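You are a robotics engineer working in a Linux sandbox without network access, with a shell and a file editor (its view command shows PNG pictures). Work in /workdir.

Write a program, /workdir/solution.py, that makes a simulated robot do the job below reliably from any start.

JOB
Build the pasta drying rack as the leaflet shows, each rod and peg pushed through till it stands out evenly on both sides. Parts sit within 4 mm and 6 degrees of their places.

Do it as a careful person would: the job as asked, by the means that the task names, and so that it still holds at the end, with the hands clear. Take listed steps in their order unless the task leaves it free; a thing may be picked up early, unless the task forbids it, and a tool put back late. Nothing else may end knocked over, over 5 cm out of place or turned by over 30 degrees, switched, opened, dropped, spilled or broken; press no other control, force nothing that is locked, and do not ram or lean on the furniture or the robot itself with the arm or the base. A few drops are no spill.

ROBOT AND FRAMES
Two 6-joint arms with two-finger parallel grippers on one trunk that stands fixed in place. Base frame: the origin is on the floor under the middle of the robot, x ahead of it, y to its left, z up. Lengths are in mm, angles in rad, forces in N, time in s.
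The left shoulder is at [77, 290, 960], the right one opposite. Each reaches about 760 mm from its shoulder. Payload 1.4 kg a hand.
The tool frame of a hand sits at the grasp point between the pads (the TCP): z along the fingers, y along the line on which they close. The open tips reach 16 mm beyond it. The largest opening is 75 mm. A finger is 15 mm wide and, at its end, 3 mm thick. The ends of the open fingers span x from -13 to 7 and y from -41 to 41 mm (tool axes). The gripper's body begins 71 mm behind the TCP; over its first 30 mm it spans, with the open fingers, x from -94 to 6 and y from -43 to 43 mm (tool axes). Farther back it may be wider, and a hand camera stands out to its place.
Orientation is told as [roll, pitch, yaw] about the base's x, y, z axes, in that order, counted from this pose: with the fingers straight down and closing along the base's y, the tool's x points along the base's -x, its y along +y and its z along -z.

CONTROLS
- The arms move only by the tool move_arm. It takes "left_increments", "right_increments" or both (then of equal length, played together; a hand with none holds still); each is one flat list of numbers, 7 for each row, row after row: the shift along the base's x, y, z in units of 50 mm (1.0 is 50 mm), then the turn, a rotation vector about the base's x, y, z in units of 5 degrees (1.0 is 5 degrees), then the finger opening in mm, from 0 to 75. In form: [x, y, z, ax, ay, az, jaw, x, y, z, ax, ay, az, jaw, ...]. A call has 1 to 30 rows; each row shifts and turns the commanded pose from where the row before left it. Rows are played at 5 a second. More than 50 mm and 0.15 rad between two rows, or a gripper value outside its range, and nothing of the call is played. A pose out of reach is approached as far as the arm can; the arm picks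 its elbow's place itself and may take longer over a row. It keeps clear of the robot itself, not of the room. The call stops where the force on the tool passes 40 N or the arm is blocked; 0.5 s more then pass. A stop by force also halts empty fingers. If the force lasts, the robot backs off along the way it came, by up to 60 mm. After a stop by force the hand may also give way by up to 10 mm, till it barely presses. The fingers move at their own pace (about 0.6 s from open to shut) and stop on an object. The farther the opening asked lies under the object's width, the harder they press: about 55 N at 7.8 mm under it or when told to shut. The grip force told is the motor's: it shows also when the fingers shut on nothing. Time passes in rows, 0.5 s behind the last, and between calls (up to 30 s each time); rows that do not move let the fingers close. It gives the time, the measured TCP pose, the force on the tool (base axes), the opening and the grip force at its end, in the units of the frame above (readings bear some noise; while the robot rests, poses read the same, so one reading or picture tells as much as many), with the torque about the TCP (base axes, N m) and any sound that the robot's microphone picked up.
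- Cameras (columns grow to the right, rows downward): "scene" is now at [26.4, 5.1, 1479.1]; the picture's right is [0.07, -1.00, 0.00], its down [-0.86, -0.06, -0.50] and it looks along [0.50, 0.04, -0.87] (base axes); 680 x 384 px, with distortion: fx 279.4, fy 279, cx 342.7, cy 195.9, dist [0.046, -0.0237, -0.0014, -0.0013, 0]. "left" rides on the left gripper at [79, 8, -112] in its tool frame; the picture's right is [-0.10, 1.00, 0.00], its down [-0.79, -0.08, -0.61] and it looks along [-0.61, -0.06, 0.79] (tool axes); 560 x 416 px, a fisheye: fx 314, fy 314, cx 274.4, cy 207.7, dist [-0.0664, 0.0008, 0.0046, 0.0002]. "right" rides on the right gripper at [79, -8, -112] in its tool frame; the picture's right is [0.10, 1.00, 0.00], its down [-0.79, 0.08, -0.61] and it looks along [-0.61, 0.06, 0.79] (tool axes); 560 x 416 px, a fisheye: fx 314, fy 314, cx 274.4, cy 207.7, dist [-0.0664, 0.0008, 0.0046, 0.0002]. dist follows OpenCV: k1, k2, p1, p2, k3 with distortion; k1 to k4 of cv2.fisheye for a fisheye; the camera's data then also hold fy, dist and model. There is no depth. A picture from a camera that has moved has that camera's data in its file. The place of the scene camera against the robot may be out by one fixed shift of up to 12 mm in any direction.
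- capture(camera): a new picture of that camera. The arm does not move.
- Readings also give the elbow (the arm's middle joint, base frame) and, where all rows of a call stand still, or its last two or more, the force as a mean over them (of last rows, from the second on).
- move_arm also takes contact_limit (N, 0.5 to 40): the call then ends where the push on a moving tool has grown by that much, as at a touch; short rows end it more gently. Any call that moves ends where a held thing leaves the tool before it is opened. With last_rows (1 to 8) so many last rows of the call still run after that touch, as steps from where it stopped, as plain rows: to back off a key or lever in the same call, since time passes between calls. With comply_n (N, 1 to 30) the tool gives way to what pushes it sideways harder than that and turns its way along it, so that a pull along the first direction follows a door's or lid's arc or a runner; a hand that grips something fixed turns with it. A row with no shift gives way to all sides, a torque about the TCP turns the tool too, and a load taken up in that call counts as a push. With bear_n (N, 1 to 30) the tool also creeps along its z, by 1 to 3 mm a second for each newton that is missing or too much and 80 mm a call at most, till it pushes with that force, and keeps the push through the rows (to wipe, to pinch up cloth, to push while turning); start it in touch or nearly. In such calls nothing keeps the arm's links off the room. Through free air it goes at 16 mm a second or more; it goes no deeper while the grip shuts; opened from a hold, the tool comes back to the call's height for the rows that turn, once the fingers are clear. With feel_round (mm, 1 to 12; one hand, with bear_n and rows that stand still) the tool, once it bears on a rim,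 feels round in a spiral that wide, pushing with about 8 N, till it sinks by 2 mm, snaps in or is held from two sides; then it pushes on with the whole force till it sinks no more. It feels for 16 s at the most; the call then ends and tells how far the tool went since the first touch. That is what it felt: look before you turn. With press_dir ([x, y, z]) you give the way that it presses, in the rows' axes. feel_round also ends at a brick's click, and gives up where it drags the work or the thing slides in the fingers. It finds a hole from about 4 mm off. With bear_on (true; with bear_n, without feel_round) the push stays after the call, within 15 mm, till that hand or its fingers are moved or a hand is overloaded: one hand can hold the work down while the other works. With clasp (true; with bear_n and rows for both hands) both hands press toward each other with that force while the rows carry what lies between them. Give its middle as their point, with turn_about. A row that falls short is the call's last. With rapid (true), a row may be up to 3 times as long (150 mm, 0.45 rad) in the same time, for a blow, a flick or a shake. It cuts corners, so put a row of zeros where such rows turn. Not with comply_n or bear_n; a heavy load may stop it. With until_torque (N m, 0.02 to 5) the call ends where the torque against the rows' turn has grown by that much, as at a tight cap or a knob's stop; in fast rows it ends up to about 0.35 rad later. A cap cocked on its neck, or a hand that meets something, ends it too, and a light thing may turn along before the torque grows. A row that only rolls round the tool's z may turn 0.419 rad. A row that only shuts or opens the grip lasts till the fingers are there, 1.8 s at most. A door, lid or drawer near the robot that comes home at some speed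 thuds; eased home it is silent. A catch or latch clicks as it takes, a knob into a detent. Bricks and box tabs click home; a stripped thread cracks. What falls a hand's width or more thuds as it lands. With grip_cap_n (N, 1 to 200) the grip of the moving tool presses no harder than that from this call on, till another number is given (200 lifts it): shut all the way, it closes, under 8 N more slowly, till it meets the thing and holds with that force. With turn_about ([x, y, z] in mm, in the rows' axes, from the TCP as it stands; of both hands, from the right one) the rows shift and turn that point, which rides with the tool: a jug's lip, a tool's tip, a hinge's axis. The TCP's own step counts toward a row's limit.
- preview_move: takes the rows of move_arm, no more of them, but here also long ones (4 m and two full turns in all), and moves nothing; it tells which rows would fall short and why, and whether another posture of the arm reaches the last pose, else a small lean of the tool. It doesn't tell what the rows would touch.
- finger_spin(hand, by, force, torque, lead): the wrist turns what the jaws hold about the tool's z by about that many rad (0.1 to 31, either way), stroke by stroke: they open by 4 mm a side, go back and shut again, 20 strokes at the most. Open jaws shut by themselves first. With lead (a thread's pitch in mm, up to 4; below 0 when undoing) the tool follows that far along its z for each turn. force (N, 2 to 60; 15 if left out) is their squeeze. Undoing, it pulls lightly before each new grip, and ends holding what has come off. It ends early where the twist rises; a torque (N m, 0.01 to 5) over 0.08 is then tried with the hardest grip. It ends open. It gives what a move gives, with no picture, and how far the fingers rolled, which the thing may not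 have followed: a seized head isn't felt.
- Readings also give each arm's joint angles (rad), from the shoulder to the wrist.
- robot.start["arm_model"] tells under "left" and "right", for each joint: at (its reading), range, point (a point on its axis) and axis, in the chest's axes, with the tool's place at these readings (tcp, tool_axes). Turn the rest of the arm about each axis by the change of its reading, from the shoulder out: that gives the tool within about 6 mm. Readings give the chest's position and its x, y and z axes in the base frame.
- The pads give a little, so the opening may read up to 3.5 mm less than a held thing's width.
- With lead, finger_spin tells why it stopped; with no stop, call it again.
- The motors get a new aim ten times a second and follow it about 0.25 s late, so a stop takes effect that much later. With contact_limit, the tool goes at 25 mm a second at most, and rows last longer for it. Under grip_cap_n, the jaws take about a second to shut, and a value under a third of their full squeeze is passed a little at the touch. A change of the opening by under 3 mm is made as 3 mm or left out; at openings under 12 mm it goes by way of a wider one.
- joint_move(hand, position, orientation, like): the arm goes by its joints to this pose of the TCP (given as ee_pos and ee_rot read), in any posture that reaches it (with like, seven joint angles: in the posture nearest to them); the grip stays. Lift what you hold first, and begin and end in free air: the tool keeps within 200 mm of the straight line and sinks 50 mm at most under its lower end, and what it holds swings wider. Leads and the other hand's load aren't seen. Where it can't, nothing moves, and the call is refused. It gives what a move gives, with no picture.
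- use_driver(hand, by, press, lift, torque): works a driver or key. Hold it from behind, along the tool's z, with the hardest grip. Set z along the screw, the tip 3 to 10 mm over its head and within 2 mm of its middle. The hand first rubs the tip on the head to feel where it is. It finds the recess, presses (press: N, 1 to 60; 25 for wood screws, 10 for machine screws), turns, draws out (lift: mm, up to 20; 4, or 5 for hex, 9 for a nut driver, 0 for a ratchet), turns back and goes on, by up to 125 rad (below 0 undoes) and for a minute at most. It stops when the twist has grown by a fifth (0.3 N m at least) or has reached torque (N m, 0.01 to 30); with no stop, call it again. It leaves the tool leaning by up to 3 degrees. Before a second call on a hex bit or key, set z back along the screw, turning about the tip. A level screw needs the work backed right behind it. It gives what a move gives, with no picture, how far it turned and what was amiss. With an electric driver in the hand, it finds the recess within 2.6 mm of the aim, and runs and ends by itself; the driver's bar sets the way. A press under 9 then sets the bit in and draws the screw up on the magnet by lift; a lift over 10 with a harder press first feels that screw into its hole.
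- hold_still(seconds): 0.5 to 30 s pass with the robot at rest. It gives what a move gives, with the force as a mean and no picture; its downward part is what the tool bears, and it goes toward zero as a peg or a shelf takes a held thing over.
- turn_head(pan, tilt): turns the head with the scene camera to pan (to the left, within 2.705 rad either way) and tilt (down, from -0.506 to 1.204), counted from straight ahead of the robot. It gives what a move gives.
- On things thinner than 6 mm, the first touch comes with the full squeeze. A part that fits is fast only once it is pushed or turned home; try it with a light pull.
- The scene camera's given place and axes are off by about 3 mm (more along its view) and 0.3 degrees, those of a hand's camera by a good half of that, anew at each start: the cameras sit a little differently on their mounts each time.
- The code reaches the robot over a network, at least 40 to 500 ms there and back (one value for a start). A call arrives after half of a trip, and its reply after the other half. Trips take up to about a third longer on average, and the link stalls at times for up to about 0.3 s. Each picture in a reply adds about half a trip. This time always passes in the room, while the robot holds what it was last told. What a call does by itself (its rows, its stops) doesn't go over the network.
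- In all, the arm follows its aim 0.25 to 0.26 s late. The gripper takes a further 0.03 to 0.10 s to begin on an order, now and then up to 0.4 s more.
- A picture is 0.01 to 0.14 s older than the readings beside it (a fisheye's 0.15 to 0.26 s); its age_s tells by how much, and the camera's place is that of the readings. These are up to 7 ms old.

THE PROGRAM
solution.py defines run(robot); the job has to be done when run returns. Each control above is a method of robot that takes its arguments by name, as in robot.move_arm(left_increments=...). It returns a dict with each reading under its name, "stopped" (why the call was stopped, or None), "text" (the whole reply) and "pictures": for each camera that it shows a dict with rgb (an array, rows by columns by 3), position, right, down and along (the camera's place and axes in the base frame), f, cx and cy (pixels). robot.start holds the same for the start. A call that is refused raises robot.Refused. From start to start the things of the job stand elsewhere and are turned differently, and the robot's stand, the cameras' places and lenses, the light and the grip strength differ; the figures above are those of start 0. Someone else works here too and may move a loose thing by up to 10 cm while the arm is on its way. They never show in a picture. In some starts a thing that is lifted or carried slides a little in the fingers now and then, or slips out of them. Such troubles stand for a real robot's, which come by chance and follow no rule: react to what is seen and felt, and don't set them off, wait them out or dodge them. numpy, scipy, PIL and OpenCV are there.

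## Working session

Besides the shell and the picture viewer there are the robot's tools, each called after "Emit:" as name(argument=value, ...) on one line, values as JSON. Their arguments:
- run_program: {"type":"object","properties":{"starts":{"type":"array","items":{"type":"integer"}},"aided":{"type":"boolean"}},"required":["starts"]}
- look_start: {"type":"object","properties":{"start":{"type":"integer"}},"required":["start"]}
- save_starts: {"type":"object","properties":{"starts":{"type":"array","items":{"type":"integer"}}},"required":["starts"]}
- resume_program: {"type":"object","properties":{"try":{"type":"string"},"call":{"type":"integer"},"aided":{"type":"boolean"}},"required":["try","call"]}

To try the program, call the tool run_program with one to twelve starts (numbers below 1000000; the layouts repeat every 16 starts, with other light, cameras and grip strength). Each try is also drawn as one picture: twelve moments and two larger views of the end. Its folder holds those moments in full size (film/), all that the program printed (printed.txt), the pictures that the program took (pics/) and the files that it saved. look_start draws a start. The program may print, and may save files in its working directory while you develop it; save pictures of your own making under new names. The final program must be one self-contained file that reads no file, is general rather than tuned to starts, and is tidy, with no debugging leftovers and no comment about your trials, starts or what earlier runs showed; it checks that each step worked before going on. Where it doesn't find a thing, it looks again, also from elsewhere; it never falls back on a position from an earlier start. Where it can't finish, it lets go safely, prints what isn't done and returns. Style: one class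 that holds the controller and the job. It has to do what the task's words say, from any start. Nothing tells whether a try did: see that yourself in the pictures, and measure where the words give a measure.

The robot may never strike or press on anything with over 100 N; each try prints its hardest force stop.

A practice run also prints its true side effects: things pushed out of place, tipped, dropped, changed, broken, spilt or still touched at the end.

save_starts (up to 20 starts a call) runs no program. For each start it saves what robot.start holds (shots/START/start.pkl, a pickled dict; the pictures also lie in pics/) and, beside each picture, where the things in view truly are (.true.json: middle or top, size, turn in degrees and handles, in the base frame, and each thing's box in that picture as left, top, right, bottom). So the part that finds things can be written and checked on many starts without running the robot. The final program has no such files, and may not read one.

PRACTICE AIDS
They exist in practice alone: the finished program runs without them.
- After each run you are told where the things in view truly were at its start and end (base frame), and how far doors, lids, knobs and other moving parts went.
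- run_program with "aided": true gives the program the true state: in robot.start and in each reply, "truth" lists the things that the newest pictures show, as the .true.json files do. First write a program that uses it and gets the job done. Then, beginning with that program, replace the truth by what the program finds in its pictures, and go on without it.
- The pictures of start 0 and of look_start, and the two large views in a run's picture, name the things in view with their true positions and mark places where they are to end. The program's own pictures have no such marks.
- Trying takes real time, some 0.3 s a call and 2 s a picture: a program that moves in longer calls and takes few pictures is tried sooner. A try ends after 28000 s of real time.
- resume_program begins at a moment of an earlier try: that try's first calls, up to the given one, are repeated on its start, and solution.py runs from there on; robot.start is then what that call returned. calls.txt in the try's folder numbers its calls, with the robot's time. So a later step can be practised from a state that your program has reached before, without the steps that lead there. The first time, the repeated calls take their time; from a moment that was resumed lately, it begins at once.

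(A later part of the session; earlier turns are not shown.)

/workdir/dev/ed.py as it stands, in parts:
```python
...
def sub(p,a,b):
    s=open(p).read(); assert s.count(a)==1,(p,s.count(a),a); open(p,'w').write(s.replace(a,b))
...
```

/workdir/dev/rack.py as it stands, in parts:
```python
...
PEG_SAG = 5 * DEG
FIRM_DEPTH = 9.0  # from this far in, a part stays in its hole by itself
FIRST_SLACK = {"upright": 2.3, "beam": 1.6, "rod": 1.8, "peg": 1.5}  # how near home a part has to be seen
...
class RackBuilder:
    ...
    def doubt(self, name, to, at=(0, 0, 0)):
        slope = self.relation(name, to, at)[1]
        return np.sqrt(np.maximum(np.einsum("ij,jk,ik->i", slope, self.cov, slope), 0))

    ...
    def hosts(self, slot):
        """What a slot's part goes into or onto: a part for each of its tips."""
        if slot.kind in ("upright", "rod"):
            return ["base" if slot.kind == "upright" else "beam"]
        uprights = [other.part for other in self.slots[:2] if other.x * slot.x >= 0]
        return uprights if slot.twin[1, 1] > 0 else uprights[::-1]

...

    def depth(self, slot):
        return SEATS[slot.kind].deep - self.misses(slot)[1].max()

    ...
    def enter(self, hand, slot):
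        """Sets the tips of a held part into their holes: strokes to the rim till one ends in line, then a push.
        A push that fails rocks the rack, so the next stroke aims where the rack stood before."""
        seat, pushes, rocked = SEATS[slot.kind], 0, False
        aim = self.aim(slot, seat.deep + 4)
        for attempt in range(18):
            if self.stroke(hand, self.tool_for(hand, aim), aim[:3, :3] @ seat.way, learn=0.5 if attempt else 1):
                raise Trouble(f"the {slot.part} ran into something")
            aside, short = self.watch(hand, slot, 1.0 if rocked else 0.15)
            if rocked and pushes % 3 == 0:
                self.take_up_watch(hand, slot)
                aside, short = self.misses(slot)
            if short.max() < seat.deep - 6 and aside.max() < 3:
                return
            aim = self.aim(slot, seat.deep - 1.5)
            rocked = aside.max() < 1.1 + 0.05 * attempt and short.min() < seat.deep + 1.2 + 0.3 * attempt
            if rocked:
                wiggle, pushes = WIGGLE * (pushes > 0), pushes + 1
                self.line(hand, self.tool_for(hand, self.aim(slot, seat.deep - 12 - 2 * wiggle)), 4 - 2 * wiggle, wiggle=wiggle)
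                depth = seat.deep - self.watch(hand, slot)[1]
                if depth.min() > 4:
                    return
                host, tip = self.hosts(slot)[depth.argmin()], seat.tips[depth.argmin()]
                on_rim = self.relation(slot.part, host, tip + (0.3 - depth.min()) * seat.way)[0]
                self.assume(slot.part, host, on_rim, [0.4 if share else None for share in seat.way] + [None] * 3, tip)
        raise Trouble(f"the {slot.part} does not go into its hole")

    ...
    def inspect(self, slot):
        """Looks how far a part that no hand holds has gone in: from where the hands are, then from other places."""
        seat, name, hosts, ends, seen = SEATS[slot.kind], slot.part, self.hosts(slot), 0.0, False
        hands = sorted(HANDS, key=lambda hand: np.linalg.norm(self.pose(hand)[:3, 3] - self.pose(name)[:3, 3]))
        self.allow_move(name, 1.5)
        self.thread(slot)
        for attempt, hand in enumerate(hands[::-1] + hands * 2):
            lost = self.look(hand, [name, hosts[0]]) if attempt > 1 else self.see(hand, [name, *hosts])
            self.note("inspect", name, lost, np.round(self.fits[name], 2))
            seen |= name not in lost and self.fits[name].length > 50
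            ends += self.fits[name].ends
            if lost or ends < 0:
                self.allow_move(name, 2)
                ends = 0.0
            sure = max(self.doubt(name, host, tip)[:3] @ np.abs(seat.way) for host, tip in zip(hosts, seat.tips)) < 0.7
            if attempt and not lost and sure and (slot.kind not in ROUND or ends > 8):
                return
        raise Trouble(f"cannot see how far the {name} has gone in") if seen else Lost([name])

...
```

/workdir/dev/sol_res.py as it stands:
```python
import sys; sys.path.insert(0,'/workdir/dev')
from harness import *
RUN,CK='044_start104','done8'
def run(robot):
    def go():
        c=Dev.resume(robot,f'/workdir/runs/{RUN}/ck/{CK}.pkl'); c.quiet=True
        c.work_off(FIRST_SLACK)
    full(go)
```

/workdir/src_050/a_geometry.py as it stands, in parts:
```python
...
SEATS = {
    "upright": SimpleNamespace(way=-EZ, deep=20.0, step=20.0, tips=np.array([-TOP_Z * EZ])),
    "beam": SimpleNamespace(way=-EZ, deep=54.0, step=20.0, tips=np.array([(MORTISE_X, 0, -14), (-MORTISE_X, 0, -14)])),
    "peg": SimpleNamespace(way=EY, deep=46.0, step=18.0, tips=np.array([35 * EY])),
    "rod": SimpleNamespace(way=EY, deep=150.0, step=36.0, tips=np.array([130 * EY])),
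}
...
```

```bash
cd /workdir/runs/050_start209; sed -n 319,468p log.txt | cut -c1-230
```

```text
[548] DONE rod 3 t=1206 real=1403
[548] tip rod 0 [  58.02 -143.01 -185.93] [ 0.55 -0.1  23.53] [0.75 0.73 0.55]
[557] slide rod 0 2.166666666666659 [320.8  334.61] [-5.81  8.61] False
[557] grasp rod 0 25 [ 0.85 -1.64  0.81]
[558] grasp rod 0 0 [1.37 0.77 0.04]
[559] closed rod 0 10.5
[566] see left bem:0.93/636 up0:0.69/199 ro0:0.79/246 ro2:0.47/138 pe1:0.58/105
[566] sight ['rod 0', 'beam'] [] [1.49 1.85 1.08]
[569] slide rod 0 8.666666666666664 [157.01 174.78] [-4.78  0.  ] False
[569] see left up0:0.81/627 up1:0.80/355 pe1:0.51/104
[569] sight ['rod 0', 'beam'] [] [0.24 0.82 0.33]
[571] see left up0:0.84/625 up1:0.79/355 ro0:0.80/258 pe1:0.47/104
[572] tip rod 0 [ 1.26 -5.31  0.3 ] [-0.33 -0.08  0.11] [0.63 1.4  1.51]
[574] see left bem:0.78/356 up0:0.77/633 up1:0.79/352 pe1:0.42/104
[575] tip rod 0 [-0.23  1.8   1.58] [ 0.09  0.03 -0.08] [0.62 1.33 1.49]
[577] see left up0:0.84/612 up1:0.75/357 pe1:0.32/109
[578] tip rod 0 [-1.2  -5.55 -1.53] [ 1.07 -0.24 -0.87] [0.66 1.4  1.67]
[580] see left bem:0.76/310 up0:0.92/623 up1:0.67/357 pe1:0.36/121
[581] tip rod 0 [ 1.12 -4.7  -7.09] [-0.78 -0.17 -0.96] [0.73 1.56 1.86]
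[583] see left bem:0.73/303 up0:0.89/612 up1:0.66/357 ro0:0.59/278 pe1:0.36/121
[584] tip rod 0 [ 3.4  -3.91 -3.91] [-0.7  -0.07 -0.13] [0.79 1.61 1.9 ]
[586] see left up0:0.87/616 up1:0.65/355 pe1:0.51/126
[587] slide rod 0 25.999999999999993 [248.78 286.18] [-3.69  0.  ] False
[587] tip rod 0 [ 1.01 -4.17 11.68] [ 3.76 -0.33  0.1 ] [1.08 2.58 2.68]
[589] see left bae:0.97/508 bem:0.79/282 up0:0.95/618 up1:0.70/240 pe1:0.53/133
[590] slide rod 0 21.66666666666666 [250.37 273.53] [-3.71  0.  ] False
[590] tip rod 0 [ 2.84 -3.58 -1.53] [ 0.43 -0.13 -0.26] [1.01 2.61 2.57]
[592] see left bae:0.97/533 up0:0.95/591 up1:0.73/225 ro0:0.76/316 pe1:0.53/132
[593] tip rod 0 [-1.13 -3.7  11.2 ] [4.15 0.11 0.69] [1.29 3.31 3.34]
[595] see left bae:0.98/545 bem:0.79/235 up0:0.89/545 pe1:0.41/126
[596] tip rod 0 [ 0.27 -3.35  0.87] [ 1.28 -0.42  0.03] [1.16 3.34 3.07]
[598] see left bae:0.98/599 bem:0.78/233 up0:0.86/454 ro0:0.79/359 ro2:0.42/151 ro3:0.74/297 pe1:0.45/110
[599] slide rod 0 19.500000000000004 [254.52 272.05] [2.11 0.  ] False
[599] tip rod 0 [0.87 3.25 0.71] [ 4.63 -0.14  1.83] [1.23 1.99 3.15]
[601] see left bae:0.97/596 ro2:0.58/159 ro3:0.79/302 pe1:0.63/116
[602] tip rod 0 [-3.22 -0.87  7.79] [5.54 0.99 3.11] [1.22 0.95 3.03]
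[604] see left bae:0.99/599 up1:0.59/89 ro2:0.59/147 pe1:0.78/116
[605] tip rod 0 [-8.47  0.38  0.07] [1.06 1.01 0.18] [1.11 1.37 2.86]
[607] see left bae:1.00/599 bem:0.77/232 up1:0.65/89 ro2:0.64/147 pe1:0.73/116
[608] tip rod 0 [-3.68  0.83  2.17] [0.23 0.34 0.26] [1.06 1.42 2.66]
[610] see left bae:1.00/601 bem:0.78/232 up1:0.71/89 ro2:0.67/147 ro3:0.76/298 pe1:0.73/116
[611] tip rod 0 [-3.78  1.09  0.11] [0.04 0.35 0.02] [1.   1.43 2.53]
[613] see left bae:0.99/601 bem:0.75/230 up0:0.85/456 up1:0.62/89 ro2:0.54/147 ro3:0.75/298 pe1:0.69/110
[614] tip rod 0 [-0.79  1.51 -0.29] [ 0.07 -0.02  0.14] [0.98 1.45 2.45]
[616] see left bae:0.97/612 up0:0.88/476 ro0:0.90/403 ro2:0.50/152 ro3:0.68/277 pe1:0.74/117
[617] tip rod 0 [ 0.67  2.8  -3.36] [2.11 0.11 0.54] [1.1  1.5  2.72]
[619] see left bae:1.00/602 up0:0.93/464 ro0:0.74/405 ro2:0.44/153 ro3:0.73/282 pe1:0.76/118
[620] tip rod 0 [-0.58 -0.31  5.43] [ 3.17 -0.03  1.64] [1.14 0.91 2.85]
[622] see left bae:0.97/608 up0:0.93/465 ro0:0.98/418 ro2:0.41/153 ro3:0.72/281 pe1:0.64/118
[623] tip rod 0 [-1.39  0.47 -0.79] [ 0.29 -0.33  0.08] [1.04 1.24 2.63]
[625] see left bae:0.95/621 bem:0.75/227 ro0:0.98/429 ro2:0.48/149 ro3:0.68/266 pe1:0.62/136
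[626] tip rod 0 [-0.48  2.46 -4.52] [ 0.92 -0.24  0.44] [1.11 1.4  2.82]
[628] see left bae:0.97/624 ro0:0.82/425 ro2:0.59/163 ro3:0.76/265 pe1:0.56/130
[629] tip rod 0 [-0.46 -0.47  7.65] [ 2.87 -0.08  0.91] [1.15 0.94 2.82]
[632] see left bae:0.82/519 up0:0.61/113 ro0:0.79/218 pe1:0.57/123
[632] sight ['rod 0', 'beam'] [] [0.34 0.6  0.7 ]
[635] see left bae:0.74/325 bem:0.91/711 ro2:0.53/184 ro3:0.32/268 ro4:0.70/129 pe1:0.37/78
[635] sight ['rod 0', 'beam'] [] [0.33 0.6  0.35]
[635] tip rod 0 [-1.54 -0.36 14.77] [ 4.66 -0.15  1.55] [0.33 0.6  0.35]
[636] TEXT right hand out of reach, approached as far as the arm can: row 6 (row 6: joint 6 at its end (1 is at the shoulder); short by 6.0 mm and 0.0 rad)
Trouble: the rod 0 ran into something.
[636] tip rod 0 [ 1.33 -9.8  -0.78] [0.06 0.   0.12] [1.4  1.11 1.38]
[639] tip rod 0 [ 15.68 -38.07   3.33] [ 0.45  0.   -0.97] [1.72 1.31 1.78]
[647] grasp rod 0 25 [ 0.6  -3.61  0.45]
[648] grasp rod 0 0 [-0.49  0.24 -0.46]
[649] closed rod 0 10.5
[655] see left bae:0.51/91 ro1:0.66/126 ro2:0.35/65 ro4:0.37/67
[658] see right bem:0.94/496 pe1:0.56/105
[658] sight ['rod 0', 'beam'] [] [1.34 1.33 0.32]
[661] see right bem:0.83/406 pe1:0.47/111
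[661] sight ['rod 0', 'beam'] [] [0.51 0.6  0.36]
[664] see right bem:0.95/603 ro2:0.94/419 ro3:0.94/433 pe1:0.50/108
[664] sight ['rod 0', 'beam'] [] [0.43 0.55 0.2 ]
[666] see right bem:0.93/603 ro2:0.95/419 ro3:0.94/433 pe1:0.54/108
[667] see left ro1:0.73/141 ro3:0.55/74 ro4:0.70/120
[667] tip rod 0 [-4.   -5.98 -0.57] [ 0.06 -0.29  0.41] [0.5  1.05 0.21]
[669] see right bem:0.96/601 ro2:0.95/419 ro3:0.94/433 pe1:0.57/108
[670] see left ro1:0.63/151 ro3:0.69/93 ro4:0.66/140
[670] tip rod 0 [-0.19  2.31 -0.08] [-0.18  0.16 -0.04] [0.4  0.99 0.2 ]
[672] see right bem:0.92/609 up0:0.80/318 ro2:0.91/407 ro3:0.94/426 pe1:0.62/105
[673] see left ro2:0.75/118 ro3:0.80/96 ro4:0.53/148
[673] tip rod 0 [-1.37  3.37 -2.88] [1.16 0.16 0.39] [0.41 1.05 0.22]
[675] see right bem:0.94/596 ro2:0.94/420 ro3:0.94/434 pe1:0.51/108
[676] see left ro1:0.61/158 ro3:0.75/94 ro4:0.63/145
[676] tip rod 0 [-0.14  0.82 -0.49] [ 0.23  0.01 -0.03] [0.41 0.68 0.23]
[678] see right bem:0.92/611 ro2:0.88/410 ro3:0.93/427 pe1:0.63/106
[679] see left bae:0.85/432 ro2:0.79/118 ro3:0.77/97 ro4:0.51/143
[679] tip rod 0 [-0.65  1.2  -3.83] [1.27 0.12 1.14] [0.39 0.82 0.22]
[681] see right bem:0.91/603 ro2:0.95/415 ro3:0.92/429 pe1:0.55/108
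[682] see left ro1:0.77/157 ro3:0.78/95 ro4:0.61/141
[682] tip rod 0 [-0.94  0.5  -1.3 ] [0.06 0.06 0.11] [0.4  0.67 0.22]
[684] slide rod 0 4.333333333333332 [156.99 151.98] [1.13 5.56] False
[684] see right bem:0.95/603 ro2:0.93/415 ro3:0.88/429 pe1:0.61/109
[685] see left ro1:0.74/167 ro4:0.59/145
[685] tip rod 0 [-0.37  0.72  0.02] [ 0.13 -0.15  0.03] [0.35 0.68 0.18]
[687] see right bem:0.91/606 ro2:0.90/404 ro3:0.96/422 pe1:0.65/106
[688] see left bae:0.76/373 ro2:0.77/124 ro3:0.80/97 ro4:0.57/143
[688] tip rod 0 [ 0.    1.2  -4.82] [0.61 0.07 0.98] [0.4  0.86 0.22]
[690] slide rod 0 4.333333333333332 [158.32 165.41] [2.52 6.41] False
[690] see right bem:0.94/604 ro2:0.96/413 ro3:0.94/426 pe1:0.62/107
[691] tip rod 0 [ 0.39  0.19 -1.12] [0.48 0.13 0.43] [0.4  0.68 0.21]
[693] slide rod 0 10.833333333333337 [88.97 93.3 ] [1.   5.55] False
[693] see right bem:0.90/882 ro1:0.18/76 ro4:0.69/191 pe1:0.43/76
[693] sight ['rod 0', 'beam'] [] [0.38 0.67 0.2 ]
[693] tip rod 0 [ 0.68  0.47 -1.13] [0.49 0.12 0.4 ] [0.38 0.67 0.2 ]
[695] slide rod 0 17.33333333333333 [-29.38 -14.06] [-5.09  3.44] False
[695] see right bem:0.91/871 ro0:0.74/134 ro1:0.13/80 ro4:0.74/191 pe1:0.56/76
[696] see left bae:0.65/339 ro3:0.70/96 ro4:0.64/142
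[696] tip rod 0 [-0.08  0.87 -4.56] [-0.13  0.02  0.76] [0.38 0.87 0.43]
[698] slide rod 0 10.833333333333337 [-19.53 -11.14] [-0.85  4.78] False
[698] see right bem:0.88/879 ro0:0.77/137 ro1:0.17/78 ro4:0.76/195 pe1:0.24/77
[699] see left ro4:0.64/150
[699] tip rod 0 [ 1.7   0.61 -0.64] [ 0.29 -0.17  0.02] [0.39 0.69 0.42]
[701] see right bem:0.90/878 ro0:0.74/140 ro1:0.16/78 pe1:0.28/77
[702] see left bae:0.76/324 ro3:0.75/100 ro4:0.62/150
[702] tip rod 0 [-0.61  1.31 -0.17] [-0.15 -0.09  0.14] [0.35 0.71 0.32]
[704] slide rod 0 10.833333333333337 [-52.39 -46.97] [-0.88  3.8 ] False
[704] see right bem:0.89/892 up0:0.79/367 up1:0.77/126 ro0:0.58/130 ro1:0.25/78 pe1:0.32/75
[705] see left bae:0.56/393 ro4:0.77/197
[705] tip rod 0 [-2.   21.21 -0.03] [-1.74  0.45 -0.61] [0.33 0.88 0.46]
[708] see right bem:0.90/882 ro1:0.24/78 pe1:0.39/74
[709] see left bae:0.00/102 bem:0.78/130 up1:0.77/187 ro0:0.67/344 ro4:0.77/287 pe0:0.40/57
[709] tip rod 0 [-0.26 53.37 -0.16] [-0.34  0.32 -0.46] [0.28 0.63 0.27]
[709] drive 96.59221318016381 0.0 96.63299043352582 [-0.51  0.28 -0.32]
[711] see right bem:0.89/857 ro1:0.26/78 ro3:0.79/339 pe1:0.35/74
[712] see left bae:0.10/230 up0:0.45/50 ro0:0.78/343 ro4:0.72/306 pe0:0.72/99
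[712] tip rod 0 [-0.56 84.86  0.31] [-0.02  0.31 -0.17] [0.25 0.51 0.18]
[712] drive 64.42199362235056 0.02854407735340629 65.13940193376472 [-0.9   0.46 -0.17]
[714] slide rod 0 -65.0 [-128.98 -100.76] [-17.1  -13.56] False
[714] see right bem:0.89/859 ro1:0.28/78 ro3:0.76/339 pe1:0.36/74
[715] see left bae:0.10/217 bem:0.61/618 up0:0.44/96 up1:0.64/135 ro0:0.74/265 ro4:0.80/327 pe0:0.56/109 pe1:0.21/154
[715] tip rod 0 [ -0.82 117.15   0.32] [-0.09  0.24  0.04] [0.35 0.64 0.18]
[715] drive 32.56970096688236 0.5307298953433189 32.84769413078493 [-1.05  0.52 -0.03]
[717] see right bem:0.89/856 ro1:0.27/78 pe1:0.38/74
[718] see left bae:0.27/240 bem:0.81/886 up0:0.78/234 ro0:0.72/155 pe0:0.67/120 pe1:0.25/190
[718] tip rod 0 [ -0.85 146.6    0.22] [-0.14  0.19  0.13] [0.33 0.42 0.17]
[718] drive 0.0 0.7253251100751192 3.3964522935177257 [-1.06  0.53  0.18]
[720] see right bem:0.90/859 ro1:0.27/80 pe1:0.27/75
[721] see left bae:0.06/258 bem:0.84/949 up0:0.79/231 ro0:0.79/162 ro4:0.81/407 pe0:0.62/121 pe1:0.38/207
[721] tip rod 0 [ -1.22 150.67  -0.31] [-0.32  0.12  0.29] [0.29 0.55 0.17]
[721] drive 0.0 3.1028417155375267 -0.6728940185363399 [-0.99  0.52  0.39]
[721] tip rod 0 [ -1.22 150.67  -0.31] [-0.32  0.12  0.29] [0.29 0.55 0.17]
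[723] tip rod 0 [ -1.21 150.67  -0.31] [-0.32  0.    0.29] [0.29 0.55 0.17]
[724] see right bem:0.90/859 ro1:0.26/77 pe1:0.49/74
[724] inspect rod 0 [] [  0.97 321.59  24.03]
[725] slide rod 0 -4.333333333333332 [214.65 220.  ] [0.47 1.08] False
[725] see left bae:0.41/443 bem:0.82/763 up0:0.57/227 ro2:0.79/281 pe0:0.66/106 pe1:0.38/172
[725] inspect rod 0 [] [  0.84 381.9   -3.26]
[725] tip rod 0 [ -0.76 151.64  -0.85] [-0.34  0.    0.15] [0.29 0.51 0.17]
[725] DONE rod 0 t=1574 real=1778
```

```bash
cd /workdir/dev; cat > t58.py <<'EOF'
"""enter statistics: strokes per part against the lateral doubt of the tip"""
import sys,glob,re,numpy as np
rows=[]
for d in sorted(sum([glob.glob(f'/workdir/runs/{a}*') for a in sys.argv[1:]],[])):
    try: L=open(d+'/log.txt').read().splitlines()
    except: continue
    cur=None
    for l in L:
        m=re.match(r"\[(\d+)\] sight \['(\w+ ?\d?)'",l)
        if m:
            if cur is None or cur['part']!=m[2]: cur=dict(part=m[2],run=d.split('/')[-1],at=int(m[1]),d=[],sights=0)
            cur['sights']+=1; continue
        m=re.match(r"\[(\d+)\] tip (\w+ ?\d?) (\[.*?\]) (\[.*?\]) (\[.*?\])",l)
        if m and cur and m[2]==cur['part']:
            f=lambda s:np.array(s.strip('[]').split(),float)
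            cur['d'].append(np.r_[f(m[3]),f(m[5])])
        if cur and (' drive ' in l or 'Trouble' in l or 'DONE' in l):
            cur['end']=l.split()[1] if l[0]=='[' else 'TROUBLE'
            if cur['d']: rows.append(cur)
            cur=None
for kind in ('upright','beam','peg','rod'):
    R=[r for r in rows if r['part'].startswith(kind)]
    lat=[0,1] if kind in('upright','beam') else [0,2]
    n=np.array([len(r['d']) for r in R]); D=np.array([np.median(np.array(r['d'])[:,3:][:,lat].max(1)) for r in R])
    print(kind,len(R),'n',np.percentile(n,[10,50,90,100]),'doubt',np.round(np.percentile(D,[10,50,90,97,100]),2))
    for r,a,b in zip(R,n,D):
        if a>10 or b>0.9 or r['end']=='TROUBLE': print('   ',r['run'],r['at'],r['part'],a,round(b,2),r['sights'],r['end'])
EOF
python t58.py 044 045 050
```

```text
upright 50 n [ 4.  5.  9. 18.] doubt [0.29 0.42 1.06 1.1  1.21]
    044_start105 47 upright 1 3 1.12 3 drive
    044_start106 48 upright 0 9 1.06 3 drive
    044_start107 49 upright 0 16 1.04 3 drive
    044_start109 51 upright 1 6 0.94 3 drive
    045_start111 49 upright 1 5 0.94 3 drive
    045_start112 48 upright 0 9 1.07 3 drive
    045_start113 47 upright 1 5 1.08 3 drive
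    045_start123 48 upright 0 5 1.02 3 drive
    050_start202 46 upright 0 6 1.04 3 drive
    050_start203 48 upright 0 7 1.05 2 drive
    050_start205 49 upright 1 5 1.0 3 drive
    050_start207 61 upright 0 8 1.06 3 drive
    050_start208 47 upright 1 6 0.9 3 drive
    050_start209 49 upright 1 18 1.21 6 drive
    050_start210 37 upright 0 13 0.46 2 drive
beam 25 n [3.  4.  5.6 6. ] doubt [0.02 0.18 0.31 0.39 0.43]
peg 69 n [ 2.  8. 10. 19.] doubt [0.35 0.44 0.52 0.54 0.57]
    045_start110 171 peg 1 19 0.5 6 drive
    050_start200 185 peg 0 11 0.37 5 drive
    050_start206 170 peg 0 6 0.5 5 TROUBLE
    050_start207 209 peg 0 11 0.43 5 drive
rod 136 n [ 4.  5.  7. 21.] doubt [0.43 0.7  1.19 1.35 2.66]
    044_start104 326 rod 1 4 0.96 3 drive
    044_start104 534 rod 3 9 1.47 3 drive
    044_start105 545 rod 0 5 1.35 3 drive
    044_start106 610 rod 0 4 1.04 2 drive
    044_start107 428 rod 1 5 1.06 2 drive
    044_start108 531 rod 0 5 1.32 2 drive
    044_start109 348 rod 0 5 0.94 2 drive
    044_start109 396 rod 3 7 0.97 2 drive
    044_start109 549 rod 4 4 1.16 3 drive
    045_start110 525 rod 2 11 0.54 2 drive
    045_start111 536 rod 0 5 1.32 3 drive
    045_start112 545 rod 0 5 1.16 3 drive
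    045_start113 587 rod 1 4 1.18 3 drive
    045_start114 404 rod 1 5 1.32 3 drive
    045_start114 454 rod 2 4 0.92 2 drive
    045_start114 500 rod 0 4 1.14 2 drive
    045_start123 316 rod 1 4 0.97 3 drive
    050_start200 649 rod 0 4 1.16 2 drive
    050_start201 601 rod 1 5 1.32 3 drive
    050_start202 328 rod 0 5 0.99 3 drive
    050_start202 568 rod 2 5 1.32 3 drive
    050_start203 394 rod 1 8 1.29 3 drive
    050_start203 564 rod 2 10 1.02 3 drive
    050_start204 533 rod 0 5 1.36 3 drive
    050_start205 321 rod 0 5 1.37 2 drive
    050_start205 537 rod 3 4 1.34 3 drive
    050_start207 640 rod 0 6 1.14 2 drive
    050_start208 599 rod 0 4 1.3 3 drive
    050_start209 467 rod 2 5 1.02 3 drive
    050_start209 566 rod 0 21 2.66 4 TROUBLE
    050_start209 658 rod 0 15 0.4 4 drive
    050_start210 493 rod 4 5 1.16 2 drive
    050_start210 542 rod 0 4 1.19 2 drive
    050_start211 556 rod 1 3 1.11 3 DONE
```

```bash
cd /workdir/runs; sed -n 1,46p 050_start209/log.txt | cut -c1-170; echo; awk '/DONE upright/{exit} {print}' 044_start107/log.txt | cut -c1-170 | tail -32; echo;  awk '/DONE upright/{exit} {print}' 050_start210/log.txt | cut -c1-170 | tail -28
```

```text
[5] spots base 0 [np.float64(0.9)]
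[5] spots beam 0 [np.float64(0.85)]
[5] spots upright 0 [np.float64(0.83), np.float64(0.83)]
[5] spots rod 0 [np.float64(0.89), np.float64(0.85), np.float64(0.83), np.float64(0.81), np.float64(0.81)]
[17] hints [(np.float64(0.88), array([ 637., -309.])), (np.float64(0.71), array([841., 504.])), (np.float64(0.62), array([ 606., -310.])), (np.float64(0.58), array([ 484.
[19] spots peg 0 [np.float64(0.73), np.float64(0.7)]
[21] see right bae:1.00/556 pe0:0.59/188
[21] tip upright 1 [ 302.33 -204.03  -10.69] [ 78.3  -52.83 -52.8 ] [0.26 0.32 0.39]
[27] grasp upright 1 25 [-0.41 -2.86 -0.69]
[28] grasp upright 1 0 [-0.08 -0.25  0.09]
[29] closed upright 1 35.4
[37] grasp upright 1 25 [ 1.58 -0.19  1.57]
[38] grasp upright 1 0 [-1.17  0.89 -0.95]
[39] closed upright 1 21.4
[49] sight ['upright 1', 'base'] [] [0.3  1.81 1.08]
[51] sight ['upright 1', 'base'] [] [0.28 0.81 0.46]
[53] sight ['upright 1', 'base'] [] [0.31 0.83 0.3 ]
[56] tip upright 1 [3.33 4.06 0.78] [ 0.79 -0.43  0.18] [0.39 1.12 0.44]
[59] tip upright 1 [-1.4  -1.16 -0.2 ] [-0.25 -0.06  0.18] [0.42 1.15 0.41]
[62] tip upright 1 [-1.76 -1.53 -0.35] [-0.2   0.26  0.11] [0.42 1.15 0.44]
[65] tip upright 1 [-0.39 -0.34 -0.29] [-0.24  0.08 -0.23] [0.42 1.14 0.42]
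[68] tip upright 1 [-6.88 -4.57 -0.72] [-0.7   1.48  0.12] [0.5  1.24 0.59]
[71] tip upright 1 [-0.46  1.71 -2.93] [ 0.27 -0.14  0.07] [0.48 1.24 0.57]
[74] tip upright 1 [-0.61 -1.06  0.23] [-0.02  0.02  0.05] [0.45 1.21 0.43]
[77] tip upright 1 [-7.81 -4.51 -0.55] [-1.    1.59 -0.23] [0.52 1.29 0.5 ]
[80] tip upright 1 [-0.32 -0.84  0.13] [-0.03  0.08  0.15] [0.5  1.27 0.54]
[83] tip upright 1 [-9.07 -5.37 -0.4 ] [-1.34  2.11 -0.22] [0.53 1.33 0.56]
[86] tip upright 1 [ 1.39 -0.39  0.14] [-0.18  0.1   0.27] [0.49 1.3  0.51]
[88] see left bae:0.92/988 bem:0.99/741 up1:0.66/537
[88] sight ['upright 1', 'base'] [] [0.44 1.27 0.45]
[90] sight ['upright 1', 'base'] [] [0.44 1.23 0.47]
[92] sight ['upright 1', 'base'] [] [0.4  1.13 0.45]
[92] tip upright 1 [ 1.61 -0.5   0.01] [-0.29  0.17  0.26] [0.4  1.13 0.45]
[95] tip upright 1 [-0.73 -0.49  0.07] [-0.14  0.   -0.07] [0.39 1.14 0.47]
[98] tip upright 1 [-10.05  -5.84  -0.3 ] [-1.21  2.05 -0.19] [0.49 1.29 0.52]
[101] tip upright 1 [-1.32 -3.22  0.4 ] [-0.39  0.26  0.18] [0.46 1.21 0.5 ]
[104] tip upright 1 [-0.22  1.49 -2.08] [ 0.16 -0.07 -0.12] [0.41 1.16 0.5 ]
[107] tip upright 1 [ -0.31   1.19 -14.13] [ 0.03  0.05 -0.02] [0.47 1.22 0.63]
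[110] tip upright 1 [ -0.07   0.1  -19.58] [ 0.1   0.33 -0.03] [0.27 0.37 0.47]
[110] drive -4.0 0.0 0.41565935578586277 [0. 0. 0.]
[110] tip upright 1 [ -0.07   0.1  -19.58] [ 0.1   0.33 -0.03] [0.27 0.37 0.47]
[113] tip upright 1 [ -0.07   0.1  -19.58] [ 0.1   0.33 -0.03] [0.27 0.37 0.47]
[114] inspect upright 1 [] [  0.76 637.71   0.  ]
[115] inspect upright 1 [] [  0.98 580.81   0.  ]
[115] tip upright 1 [ -0.03  -0.05 -19.34] [-0.18  0.18  0.21] [0.26 0.36 0.47]
[115] DONE upright 1 t=251 real=277

[29] closed upright 0 35.3
[36] grasp upright 0 25 [ 1.38 -0.83 -1.56]
[37] grasp upright 0 0 [-1.25  2.44 -0.88]
[38] grasp upright 0 0 [-0.42 -2.89 -0.43]
[39] grasp upright 0 0 [ 0.64 -1.15 -0.3 ]
[40] closed upright 0 21.6
[49] sight ['upright 0', 'base'] [] [0.82 0.72 0.64]
[52] sight ['upright 0', 'base'] [] [0.39 0.62 0.37]
[54] sight ['upright 0', 'base'] [] [0.28 0.58 0.32]
[57] tip upright 0 [-0.6  -0.09  2.1 ] [-0.04  0.03 -0.31] [0.34 0.94 0.52]
[60] tip upright 0 [ 0.89  0.76 -1.7 ] [ 0.1  -0.17 -0.18] [0.34 0.95 0.4 ]
[63] tip upright 0 [-1.12 -1.52  1.48] [-0.45  0.4   0.31] [0.33 0.99 0.39]
[66] tip upright 0 [ 0.18  1.54 -5.46] [ 0.1  -0.14 -0.1 ] [0.34 1.01 0.38]
[69] see right up0:0.66/467
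[69] tip upright 0 [-3.17  0.91  0.1 ] [0.16 0.77 0.03] [0.38 1.02 0.39]
[72] tip upright 0 [ 1.37  0.84 -1.61] [ 0.08 -0.1  -0.19] [0.36 1.06 0.41]
[75] tip upright 0 [ 0.72  1.56 -2.08] [0.1  0.12 0.14] [0.34 1.04 0.38]
[78] tip upright 0 [-2.04 -1.81  0.18] [-0.45  0.38  0.03] [0.35 1.05 0.41]
[81] tip upright 0 [-0.03  1.95 -2.71] [ 0.21 -0.06 -0.23] [0.34 1.04 0.39]
[84] tip upright 0 [-0.08 -0.23  0.19] [ 0.16 -0.03 -0.14] [0.34 1.04 0.39]
[87] tip upright 0 [-4.64 -3.83 -0.16] [-0.94  1.4  -0.01] [0.4  1.1  0.51]
[90] tip upright 0 [ 0.28 -2.15  0.1 ] [-0.32  0.07  0.17] [0.38 1.1  0.44]
[93] tip upright 0 [-1.78 -1.52 -0.1 ] [-0.19  0.32  0.32] [0.36 1.07 0.4 ]
[96] tip upright 0 [ 1.06  0.85 -0.47] [ 0.03 -0.2  -0.29] [0.35 1.06 0.43]
[99] tip upright 0 [ -0.83   2.39 -15.67] [ 0.41 -0.03 -0.08] [0.43 1.16 0.47]
[102] tip upright 0 [ -0.13   0.2  -19.87] [ 0.12 -0.15 -0.01] [0.25 0.37 0.37]
[102] drive -4.0 0.0 0.1272465536481917
[102] tip upright 0 [ -0.13   0.2  -19.87] [ 0.12 -0.15 -0.01] [0.25 0.37 0.37]
[105] tip upright 0 [ -0.13   0.2  -19.87] [ 0.12 -0.15 -0.01] [0.25 0.37 0.37]
[106] inspect upright 0 [] [  0.84 414.3    0.  ]
[107] inspect upright 0 [] [  0.95 568.53   0.  ]
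[107] tip upright 0 [ -0.18   0.05 -19.76] [-0.17  0.23 -0.06] [0.25 0.36 0.43]

[18] slide rod 1 -4.333333333333332 [356.46 382.27] [-4.86 -2.15] False
[18] hints [(np.float64(0.93), array([ 541., -294.])), (np.float64(0.75), array([796., 510.])), (np.float64(0.65), array([ 290., -516.])), (np.float64(0.63), array([ 330.
[20] spots peg 0 [np.float64(0.79), np.float64(0.76)]
[22] tip upright 0 [ 242.6  -348.78  -11.02] [ 70.48 -67.39 -67.35] [0.56 0.46 0.58]
[28] grasp upright 0 25 [ 2.06 -0.1   0.23]
[29] grasp upright 0 0 [ 1.11 -0.82 -0.14]
[30] closed upright 0 35.4
[37] sight ['upright 0', 'base'] [] [0.55 0.26 0.29]
[40] sight ['upright 0', 'base'] [] [0.3  0.15 0.22]
[43] tip upright 0 [-2.15  3.24  2.29] [0.4  0.87 0.56] [0.46 0.28 0.37]
[46] tip upright 0 [ 1.32 -0.65 -2.02] [-0.33 -0.27  0.16] [0.46 0.28 0.36]
[49] tip upright 0 [-0.47 -0.85 -1.8 ] [ 0.02 -0.29  0.23] [0.41 0.26 0.33]
[52] tip upright 0 [ 0.36 -0.47 -2.41] [-0.38 -0.21 -0.02] [0.43 0.3  0.35]
[55] tip upright 0 [ 0.82  1.24 -1.04] [ 0.28 -0.02  0.2 ] [0.48 0.31 0.4 ]
[58] tip upright 0 [-1.63 -0.95  0.17] [-0.04  0.18  0.14] [0.47 0.3  0.39]
[61] tip upright 0 [-0.79 -1.34 -1.15] [ 0.04  0.1  -0.04] [0.44 0.28 0.37]
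[64] tip upright 0 [ 0.66 -0.94 -1.95] [-0.19 -0.26  0.11] [0.43 0.27 0.34]
[67] tip upright 0 [ 1.55 -0.57 -2.28] [-0.68 -0.4  -0.42] [0.47 0.33 0.42]
[70] tip upright 0 [ 1.57  1.06 -0.8 ] [-0.14 -0.16  0.14] [0.46 0.31 0.41]
[73] tip upright 0 [ 0.02  0.75 -1.78] [-0.01 -0.26 -0.02] [0.43 0.29 0.36]
[76] tip upright 0 [  1.15   0.45 -15.27] [ 0.28 -0.04  0.07] [0.64 0.4  0.25]
[79] tip upright 0 [  0.22  -0.13 -19.37] [-0.17  0.25  0.1 ] [0.28 0.23 0.26]
[79] drive -4.0 0.0 0.6273185730210997 [0. 0. 0.]
[79] tip upright 0 [  0.22  -0.13 -19.37] [-0.17  0.25  0.1 ] [0.28 0.23 0.26]
[81] tip upright 0 [  0.22  -0.13 -19.37] [-0.17  0.25  0.1 ] [0.28 0.23 0.26]
[82] inspect upright 0 [] [  0.75 986.31   0.  ]
[83] inspect upright 0 [] [  0.99 585.07   0.  ]
[83] tip upright 0 [  0.44  -0.07 -19.89] [0.01 0.19 0.24] [0.28 0.22 0.28]
```

```bash
cd /workdir/dev; export OMP_NUM_THREADS=1 OPENBLAS_NUM_THREADS=1; cat > e9.py <<'EOF'
from ed import *
sub(G,'''    def depth(self, slot):
''','''    def tip_doubt(self, slot):
        """How unsure the tips of a slot's part are against their holes: the worst along each axis."""
        tips = zip(self.hosts(slot), SEATS[slot.kind].tips)
        return np.max([self.doubt(slot.part, host, tip)[:3] for host, tip in tips], axis=0)

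    def depth(self, slot):
''')
sub(G,'''            if rocked and pushes % 3 == 0:
''','''            poor_view = self.tip_doubt(slot)[seat.way == 0].max() > POOR_VIEW
            if rocked and pushes % 3 == 0 or poor_view and attempt % 2 == 0:
''')
sub(G,'''            sure = max(self.doubt(name, host, tip)[:3] @ np.abs(seat.way) for host, tip in zip(hosts, seat.tips)) < 0.7
''','''            sure = self.tip_doubt(slot) @ np.abs(seat.way) < 0.7
''')
sub(G,'''        seat, name, hosts, ends, seen''','''        seat, name, hosts, ends, seen''')
sub(B,'''FIRM_DEPTH =''','''POOR_VIEW = 1.4  # a tip's doubt across its hole from which the free hand seeks a better view
FIRM_DEPTH =''')
EOF
python e9.py; python build.py; ls ../runs/050_start209/ck; grep -n "SEATS" -A6 ../src/a_geometry.py | head -30; sed -i "s/^RUN,CK=.*/RUN,CK='050_start209','done9'/" sol_res.py; cat harness.py
```

```text
done0.pkl
done1.pkl
done10.pkl
done11.pkl
done12.pkl
done13.pkl
done14.pkl
done15.pkl
done16.pkl
done2.pkl
done3.pkl
done4.pkl
done5.pkl
done6.pkl
done7.pkl
done8.pkl
done9.pkl
pic10.pkl
pic100.pkl
pic101.pkl
pic103.pkl
pic104.pkl
pic106.pkl
pic107.pkl
pic109.pkl
pic110.pkl
pic114.pkl
pic115.pkl
pic119.pkl
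pic12.pkl
pic122.pkl
pic129.pkl
pic132.pkl
pic140.pkl
pic144.pkl
pic146.pkl
pic148.pkl
pic149.pkl
pic15.pkl
pic151.pkl
pic152.pkl
pic154.pkl
pic155.pkl
pic157.pkl
pic158.pkl
pic160.pkl
pic161.pkl
pic163.pkl
pic164.pkl
pic168.pkl
pic169.pkl
pic17.pkl
pic173.pkl
pic176.pkl
pic181.pkl
pic184.pkl
pic186.pkl
pic188.pkl
pic19.pkl
pic190.pkl
pic191.pkl
pic193.pkl
pic194.pkl
pic196.pkl
pic197.pkl
pic199.pkl
pic200.pkl
pic202.pkl
pic203.pkl
pic205.pkl
pic206.pkl
pic208.pkl
pic209.pkl
pic21.pkl
pic211.pkl
pic212.pkl
pic214.pkl
pic215.pkl
pic217.pkl
pic218.pkl
pic220.pkl
pic221.pkl
pic224.pkl
pic225.pkl
pic230.pkl
pic233.pkl
pic238.pkl
pic24.pkl
pic240.pkl
pic242.pkl
pic244.pkl
pic245.pkl
pic247.pkl
pic248.pkl
pic250.pkl
pic251.pkl
pic253.pkl
pic254.pkl
pic257.pkl
pic258.pkl
pic261.pkl
pic265.pkl
pic268.pkl
pic27.pkl
pic272.pkl
pic275.pkl
pic277.pkl
pic279.pkl
pic282.pkl
pic283.pkl
pic285.pkl
pic286.pkl
pic288.pkl
pic289.pkl
pic292.pkl
pic293.pkl
pic299.pkl
pic302.pkl
pic308.pkl
pic311.pkl
pic313.pkl
pic314.pkl
pic316.pkl
pic317.pkl
pic319.pkl
pic320.pkl
pic324.pkl
pic325.pkl
pic327.pkl
pic331.pkl
pic334.pkl
pic337.pkl
pic34.pkl
pic340.pkl
pic344.pkl
pic345.pkl
pic347.pkl
pic348.pkl
pic350.pkl
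pic351.pkl
pic355.pkl
pic356.pkl
pic361.pkl
pic364.pkl
pic369.pkl
pic37.pkl
pic372.pkl
pic375.pkl
pic377.pkl
pic378.pkl
pic380.pkl
pic381.pkl
pic383.pkl
pic384.pkl
pic387.pkl
pic388.pkl
pic390.pkl
pic391.pkl
pic393.pkl
pic394.pkl
pic396.pkl
pic397.pkl
pic400.pkl
pic401.pkl
pic407.pkl
pic410.pkl
pic416.pkl
pic419.pkl
pic421.pkl
pic423.pkl
pic425.pkl
pic426.pkl
pic428.pkl
pic429.pkl
pic431.pkl
pic432.pkl
pic435.pkl
pic436.pkl
pic438.pkl
pic439.pkl
pic441.pkl
pic442.pkl
pic444.pkl
pic445.pkl
pic448.pkl
pic449.pkl
pic45.pkl
pic455.pkl
pic458.pkl
pic464.pkl
pic467.pkl
pic469.pkl
pic471.pkl
pic473.pkl
pic474.pkl
pic476.pkl
pic477.pkl
pic479.pkl
pic480.pkl
pic482.pkl
pic483.pkl
pic486.pkl
pic487.pkl
pic489.pkl
pic49.pkl
pic490.pkl
pic492.pkl
pic493.pkl
pic495.pkl
pic496.pkl
pic499.pkl
pic500.pkl
pic506.pkl
pic509.pkl
pic51.pkl
pic515.pkl
pic518.pkl
pic520.pkl
pic522.pkl
pic524.pkl
pic525.pkl
pic527.pkl
pic528.pkl
pic53.pkl
pic530.pkl
pic531.pkl
pic534.pkl
pic535.pkl
pic537.pkl
pic538.pkl
pic540.pkl
pic541.pkl
pic543.pkl
pic544.pkl
pic547.pkl
pic548.pkl
pic55.pkl
pic554.pkl
pic557.pkl
pic56.pkl
pic563.pkl
pic566.pkl
pic569.pkl
pic571.pkl
pic572.pkl
pic574.pkl
pic575.pkl
pic577.pkl
pic578.pkl
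pic58.pkl
pic580.pkl
pic581.pkl
pic583.pkl
pic584.pkl
pic586.pkl
pic587.pkl
pic589.pkl
pic59.pkl
pic590.pkl
pic592.pkl
pic593.pkl
pic595.pkl
pic596.pkl
pic598.pkl
pic599.pkl
pic601.pkl
pic602.pkl
pic604.pkl
pic605.pkl
pic607.pkl
pic608.pkl
pic61.pkl
pic610.pkl
pic611.pkl
pic613.pkl
pic614.pkl
pic616.pkl
pic617.pkl
pic619.pkl
pic62.pkl
pic620.pkl
pic622.pkl
pic623.pkl
pic625.pkl
pic626.pkl
pic628.pkl
pic629.pkl
pic632.pkl
pic635.pkl
pic64.pkl
pic644.pkl
pic647.pkl
pic65.pkl
pic655.pkl
pic658.pkl
pic661.pkl
pic664.pkl
pic666.pkl
pic667.pkl
pic669.pkl
pic67.pkl
pic670.pkl
pic672.pkl
pic673.pkl
pic675.pkl
pic676.pkl
pic678.pkl
pic679.pkl
pic68.pkl
pic681.pkl
pic682.pkl
pic684.pkl
pic685.pkl
pic687.pkl
pic688.pkl
pic690.pkl
pic691.pkl
pic693.pkl
pic695.pkl
pic696.pkl
pic698.pkl
pic699.pkl
pic7.pkl
pic70.pkl
pic701.pkl
pic702.pkl
pic704.pkl
pic705.pkl
pic708.pkl
pic709.pkl
pic71.pkl
pic711.pkl
pic712.pkl
pic714.pkl
pic715.pkl
pic717.pkl
pic718.pkl
pic720.pkl
pic721.pkl
pic724.pkl
pic725.pkl
pic726.pkl
pic727.pkl
pic729.pkl
pic73.pkl
pic730.pkl
pic731.pkl
pic732.pkl
pic733.pkl
pic735.pkl
pic736.pkl
pic737.pkl
pic738.pkl
pic739.pkl
pic74.pkl
pic740.pkl
pic741.pkl
pic742.pkl
pic743.pkl
pic76.pkl
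pic77.pkl
pic79.pkl
pic80.pkl
pic82.pkl
pic83.pkl
pic85.pkl
pic86.pkl
pic88.pkl
pic90.pkl
pic92.pkl
pic94.pkl
pic95.pkl
pic97.pkl
pic98.pkl
see10.pkl
see100.pkl
see101.pkl
see103.pkl
see104.pkl
see106.pkl
see107.pkl
see109.pkl
see110.pkl
see114.pkl
see115.pkl
see119.pkl
see12.pkl
see122.pkl
see129.pkl
see132.pkl
see140.pkl
see144.pkl
see146.pkl
see148.pkl
see149.pkl
see15.pkl
see151.pkl
see152.pkl
see154.pkl
see155.pkl
see157.pkl
see158.pkl
see160.pkl
see161.pkl
see163.pkl
see164.pkl
see168.pkl
see169.pkl
see17.pkl
see173.pkl
see176.pkl
see181.pkl
see184.pkl
see186.pkl
see188.pkl
see19.pkl
see190.pkl
see191.pkl
see193.pkl
see194.pkl
see196.pkl
see197.pkl
see199.pkl
see200.pkl
see202.pkl
see203.pkl
see205.pkl
see206.pkl
see208.pkl
see209.pkl
see21.pkl
see211.pkl
see212.pkl
see214.pkl
see215.pkl
see217.pkl
see218.pkl
see220.pkl
see221.pkl
see224.pkl
see225.pkl
see230.pkl
see233.pkl
see238.pkl
see24.pkl
see240.pkl
see242.pkl
see244.pkl
see245.pkl
see247.pkl
see248.pkl
see250.pkl
see251.pkl
see253.pkl
see254.pkl
see257.pkl
see258.pkl
see261.pkl
see265.pkl
see268.pkl
see27.pkl
see272.pkl
see275.pkl
see277.pkl
see279.pkl
see282.pkl
see283.pkl
see285.pkl
see286.pkl
see288.pkl
see289.pkl
see292.pkl
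see293.pkl
see299.pkl
see302.pkl
see308.pkl
see311.pkl
see313.pkl
see314.pkl
see316.pkl
see317.pkl
see319.pkl
see320.pkl
see324.pkl
see325.pkl
see326.pkl
see327.pkl
see331.pkl
see334.pkl
see337.pkl
see34.pkl
see340.pkl
see344.pkl
see345.pkl
see347.pkl
see348.pkl
see350.pkl
see351.pkl
see355.pkl
see356.pkl
see361.pkl
see364.pkl
see369.pkl
see37.pkl
see372.pkl
see375.pkl
see377.pkl
see378.pkl
see380.pkl
see381.pkl
see383.pkl
see384.pkl
see387.pkl
see388.pkl
see390.pkl
see391.pkl
see393.pkl
see394.pkl
see396.pkl
see397.pkl
see400.pkl
see401.pkl
see407.pkl
see410.pkl
see416.pkl
see419.pkl
see421.pkl
see423.pkl
see425.pkl
see426.pkl
see428.pkl
see429.pkl
see431.pkl
see432.pkl
see435.pkl
see436.pkl
see438.pkl
see439.pkl
see441.pkl
see442.pkl
see444.pkl
see445.pkl
see448.pkl
see449.pkl
see45.pkl
see455.pkl
see458.pkl
see464.pkl
see467.pkl
see469.pkl
see471.pkl
see473.pkl
see474.pkl
see476.pkl
see477.pkl
see479.pkl
see480.pkl
see482.pkl
see483.pkl
see486.pkl
see487.pkl
see489.pkl
see49.pkl
see490.pkl
see492.pkl
see493.pkl
see495.pkl
see496.pkl
see499.pkl
see500.pkl
see506.pkl
see509.pkl
see51.pkl
see515.pkl
see518.pkl
see520.pkl
see522.pkl
see524.pkl
see525.pkl
see527.pkl
see528.pkl
see53.pkl
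see530.pkl
see531.pkl
see534.pkl
see535.pkl
see537.pkl
see538.pkl
see540.pkl
see541.pkl
see543.pkl
see544.pkl
see547.pkl
see548.pkl
see55.pkl
see554.pkl
see557.pkl
see56.pkl
see563.pkl
see566.pkl
see569.pkl
see571.pkl
see572.pkl
see574.pkl
see575.pkl
see577.pkl
see578.pkl
see58.pkl
see580.pkl
see581.pkl
see583.pkl
see584.pkl
see586.pkl
see587.pkl
see589.pkl
see59.pkl
see590.pkl
see592.pkl
see593.pkl
see595.pkl
see596.pkl
see598.pkl
see599.pkl
see601.pkl
see602.pkl
see604.pkl
see605.pkl
see607.pkl
see608.pkl
see61.pkl
see610.pkl
see611.pkl
see613.pkl
see614.pkl
see616.pkl
see617.pkl
see619.pkl
see62.pkl
see620.pkl
see622.pkl
see623.pkl
see625.pkl
see626.pkl
see628.pkl
see629.pkl
see632.pkl
see635.pkl
see64.pkl
see644.pkl
see647.pkl
see65.pkl
see655.pkl
see658.pkl
see661.pkl
see664.pkl
see666.pkl
see667.pkl
see669.pkl
see67.pkl
see670.pkl
see672.pkl
see673.pkl
see675.pkl
see676.pkl
see678.pkl
see679.pkl
see68.pkl
see681.pkl
see682.pkl
see684.pkl
see685.pkl
see687.pkl
see688.pkl
see690.pkl
see691.pkl
see693.pkl
see695.pkl
see696.pkl
see698.pkl
see699.pkl
see7.pkl
see70.pkl
see701.pkl
see702.pkl
see704.pkl
see705.pkl
see708.pkl
see709.pkl
see71.pkl
see711.pkl
see712.pkl
see714.pkl
see715.pkl
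see717.pkl
see718.pkl
see720.pkl
see721.pkl
see724.pkl
see725.pkl
see726.pkl
see727.pkl
see729.pkl
see73.pkl
see730.pkl
see731.pkl
see732.pkl
see733.pkl
see735.pkl
see736.pkl
see737.pkl
see738.pkl
see739.pkl
see74.pkl
see740.pkl
see741.pkl
see742.pkl
see743.pkl
see76.pkl
see77.pkl
see79.pkl
see80.pkl
see82.pkl
see83.pkl
see85.pkl
see86.pkl
see88.pkl
see90.pkl
see92.pkl
see94.pkl
see95.pkl
see97.pkl
see98.pkl
38:SEATS = {
39-    "upright": SimpleNamespace(way=-EZ, deep=20.0, step=20.0, tips=np.array([-TOP_Z * EZ])),
40-    "beam": SimpleNamespace(way=-EZ, deep=54.0, step=20.0, tips=np.array([(MORTISE_X, 0, -14), (-MORTISE_X, 0, -14)])),
41-    "peg": SimpleNamespace(way=EY, deep=46.0, step=18.0, tips=np.array([35 * EY])),
42-    "rod": SimpleNamespace(way=EY, deep=150.0, step=36.0, tips=np.array([130 * EY])),
43-}
44-# The leaflet's steps: each part and its place along the base, the far ones first.
"""dev only: logging robot, checkpoints, overlays"""
from util import *
import os, traceback
T0=time.time()
class Bot:
    def __init__(s,robot,n=0): s.r=robot; s.start=robot.start; s.Refused=robot.Refused; s.n=n; s.last=robot.start; s.truth={}
    def __getattr__(s,k):
        f=getattr(s.r,k)
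        def call(**kw):
            r=f(**kw); s.n+=1; s.last=r
            odd=[l for l in r.get('text','').split('\n') if l and not l.startswith(('time_s','left_','right_','chest','head','truth')) and 'joints allow a turn' not in l]
            if odd and k!='capture': print(f'[{s.n}] TEXT',' / '.join(odd)[:300])
            if r.get('stopped'): print(f'[{s.n}] STOPPED',k,r['stopped'])
            return r
        return call
class Dev(RackBuilder):
    quiet=False; prev=''; ndone=0
    def note(s,*w):
        n=s.robot.n
        if w[0]=='see':
            _,cam,pic,fits=w
            os.makedirs('ov',exist_ok=True)
            try: cv2.imwrite(f'ov/{n:03d}_{cam}.jpg',overlay(s,cam,pic)[:,:,::-1])
            except Exception: pass
            if not s.quiet or any(sh<.7 and l>50 for sh,l,_ in fits.values()): print(f'[{n}] see {cam}',' '.join(f"{k.replace(' ','')[:2]+k[-1]}:{sh:.2f}/{l:.0f}" for k,(sh,l,_) in fits.items() if l>50 and (sh<.8 or l>400)))
        elif w[0]=='done': s.checkpoint('done%d'%s.ndone,quiet=True); s.ndone+=1; print(f'[{n}] DONE',w[1],'t=%.0f real=%.0f'%(s.reading['time_s'],time.time()-T0))
        else:
            line=' '.join(map(str,(f'[{n}]',*w)))
            if line!=s.prev: print(line)
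            s.prev=line
    def see(s,camera,*a,**k):
        if s.keep: s.checkpoint(f'see{s.robot.n+1}',quiet=True)
        r=super().see(camera,*a,**k)
        if s.keep: pickle.dump(s.robot.last,open(f'ck/pic{s.robot.n}.pkl','wb'))
        return r
    keep=True
    def checkpoint(s,tag,quiet=False):
        os.makedirs('ck',exist_ok=True)
        d={k:v for k,v in s.__dict__.items() if k not in('robot','last_fit','faults')}
        d['reading']={k:v for k,v in d['reading'].items() if k!='pictures'}
        st={'pictures':{c:{k:(v if k!='rgb' else np.zeros(v.shape[:2]+(0,))) for k,v in p.items()} for c,p in s.robot.start['pictures'].items()}}
        pickle.dump((d,s.robot.n,st),open(f'ck/{tag}.pkl','wb'))
        if not quiet: print(f'[{s.robot.n}] checkpoint',tag,'t=%.0f'%s.reading['time_s'])
    @classmethod
    def resume(cls,robot,path):
        d,n,st=pickle.load(open(path,'rb')); c=cls.__new__(cls); c.__dict__.update(d)
        for a in c.arms.values(): a.__dict__.setdefault('trail',[])
        c.robot=Bot(robot,n) if robot else SimpleNamespace(n=n); c.robot.start=st; c.faults=(Trouble,robot.Refused) if robot else (Trouble,); return c
def seed(c,things): seed_truth(c,things)
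def compare(c,things):
    """filter minus truth for the parts"""
    out=''
    for t in things:
        k=KIND.get(t['name']); N=[n for n in c.parts() if n.startswith(k or '?')]
        if N:
            n=min(N,key=lambda n:np.linalg.norm(c.pose(n)[:3,3]-t['centre'])); e=c.pose(n)[:3,3]-t['centre']
            out+=' %s(%.0f %.0f %.0f)'%(n[:2]+n[-1],*e)
    return out
def guarded(f):
    def run(robot):
        t=time.time()
        try: f(robot)
        except Exception: print(traceback.format_exc()[-1500:])
        print('real %.0f s'%(time.time()-t))
    return run

def full(robot,quiet=True):
    """whole job; the detailed log goes to log.txt, a digest to the output"""
    import sys,io,contextlib
    out=sys.stdout
    class Tee:
        def __init__(s): s.f=open('log.txt','w'); s.buf=''
        def write(s,t):
            s.f.write(t); s.f.flush(); s.buf+=t
            while '\n' in s.buf:
                l,s.buf=s.buf.split('\n',1)
                if not l.startswith('[') or 'STOPPED' in l: out.write(l[:200]+'\n')
        def flush(s): pass
    with contextlib.redirect_stdout(Tee()):
        t=time.time()
        try: robot()
        except Exception: print(traceback.format_exc()[-1200:])
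        print('real %.0f s'%(time.time()-t))
```

```bash
cd /workdir/dev; sed -i "s/^RUN,CK=.*/RUN,CK='050_start209','done8'/" sol_res.py; cp sol_res.py ../solution.py; df -h /workdir | tail -1
```

```text
/dev/vda        252G   21G   61G  26% /
```

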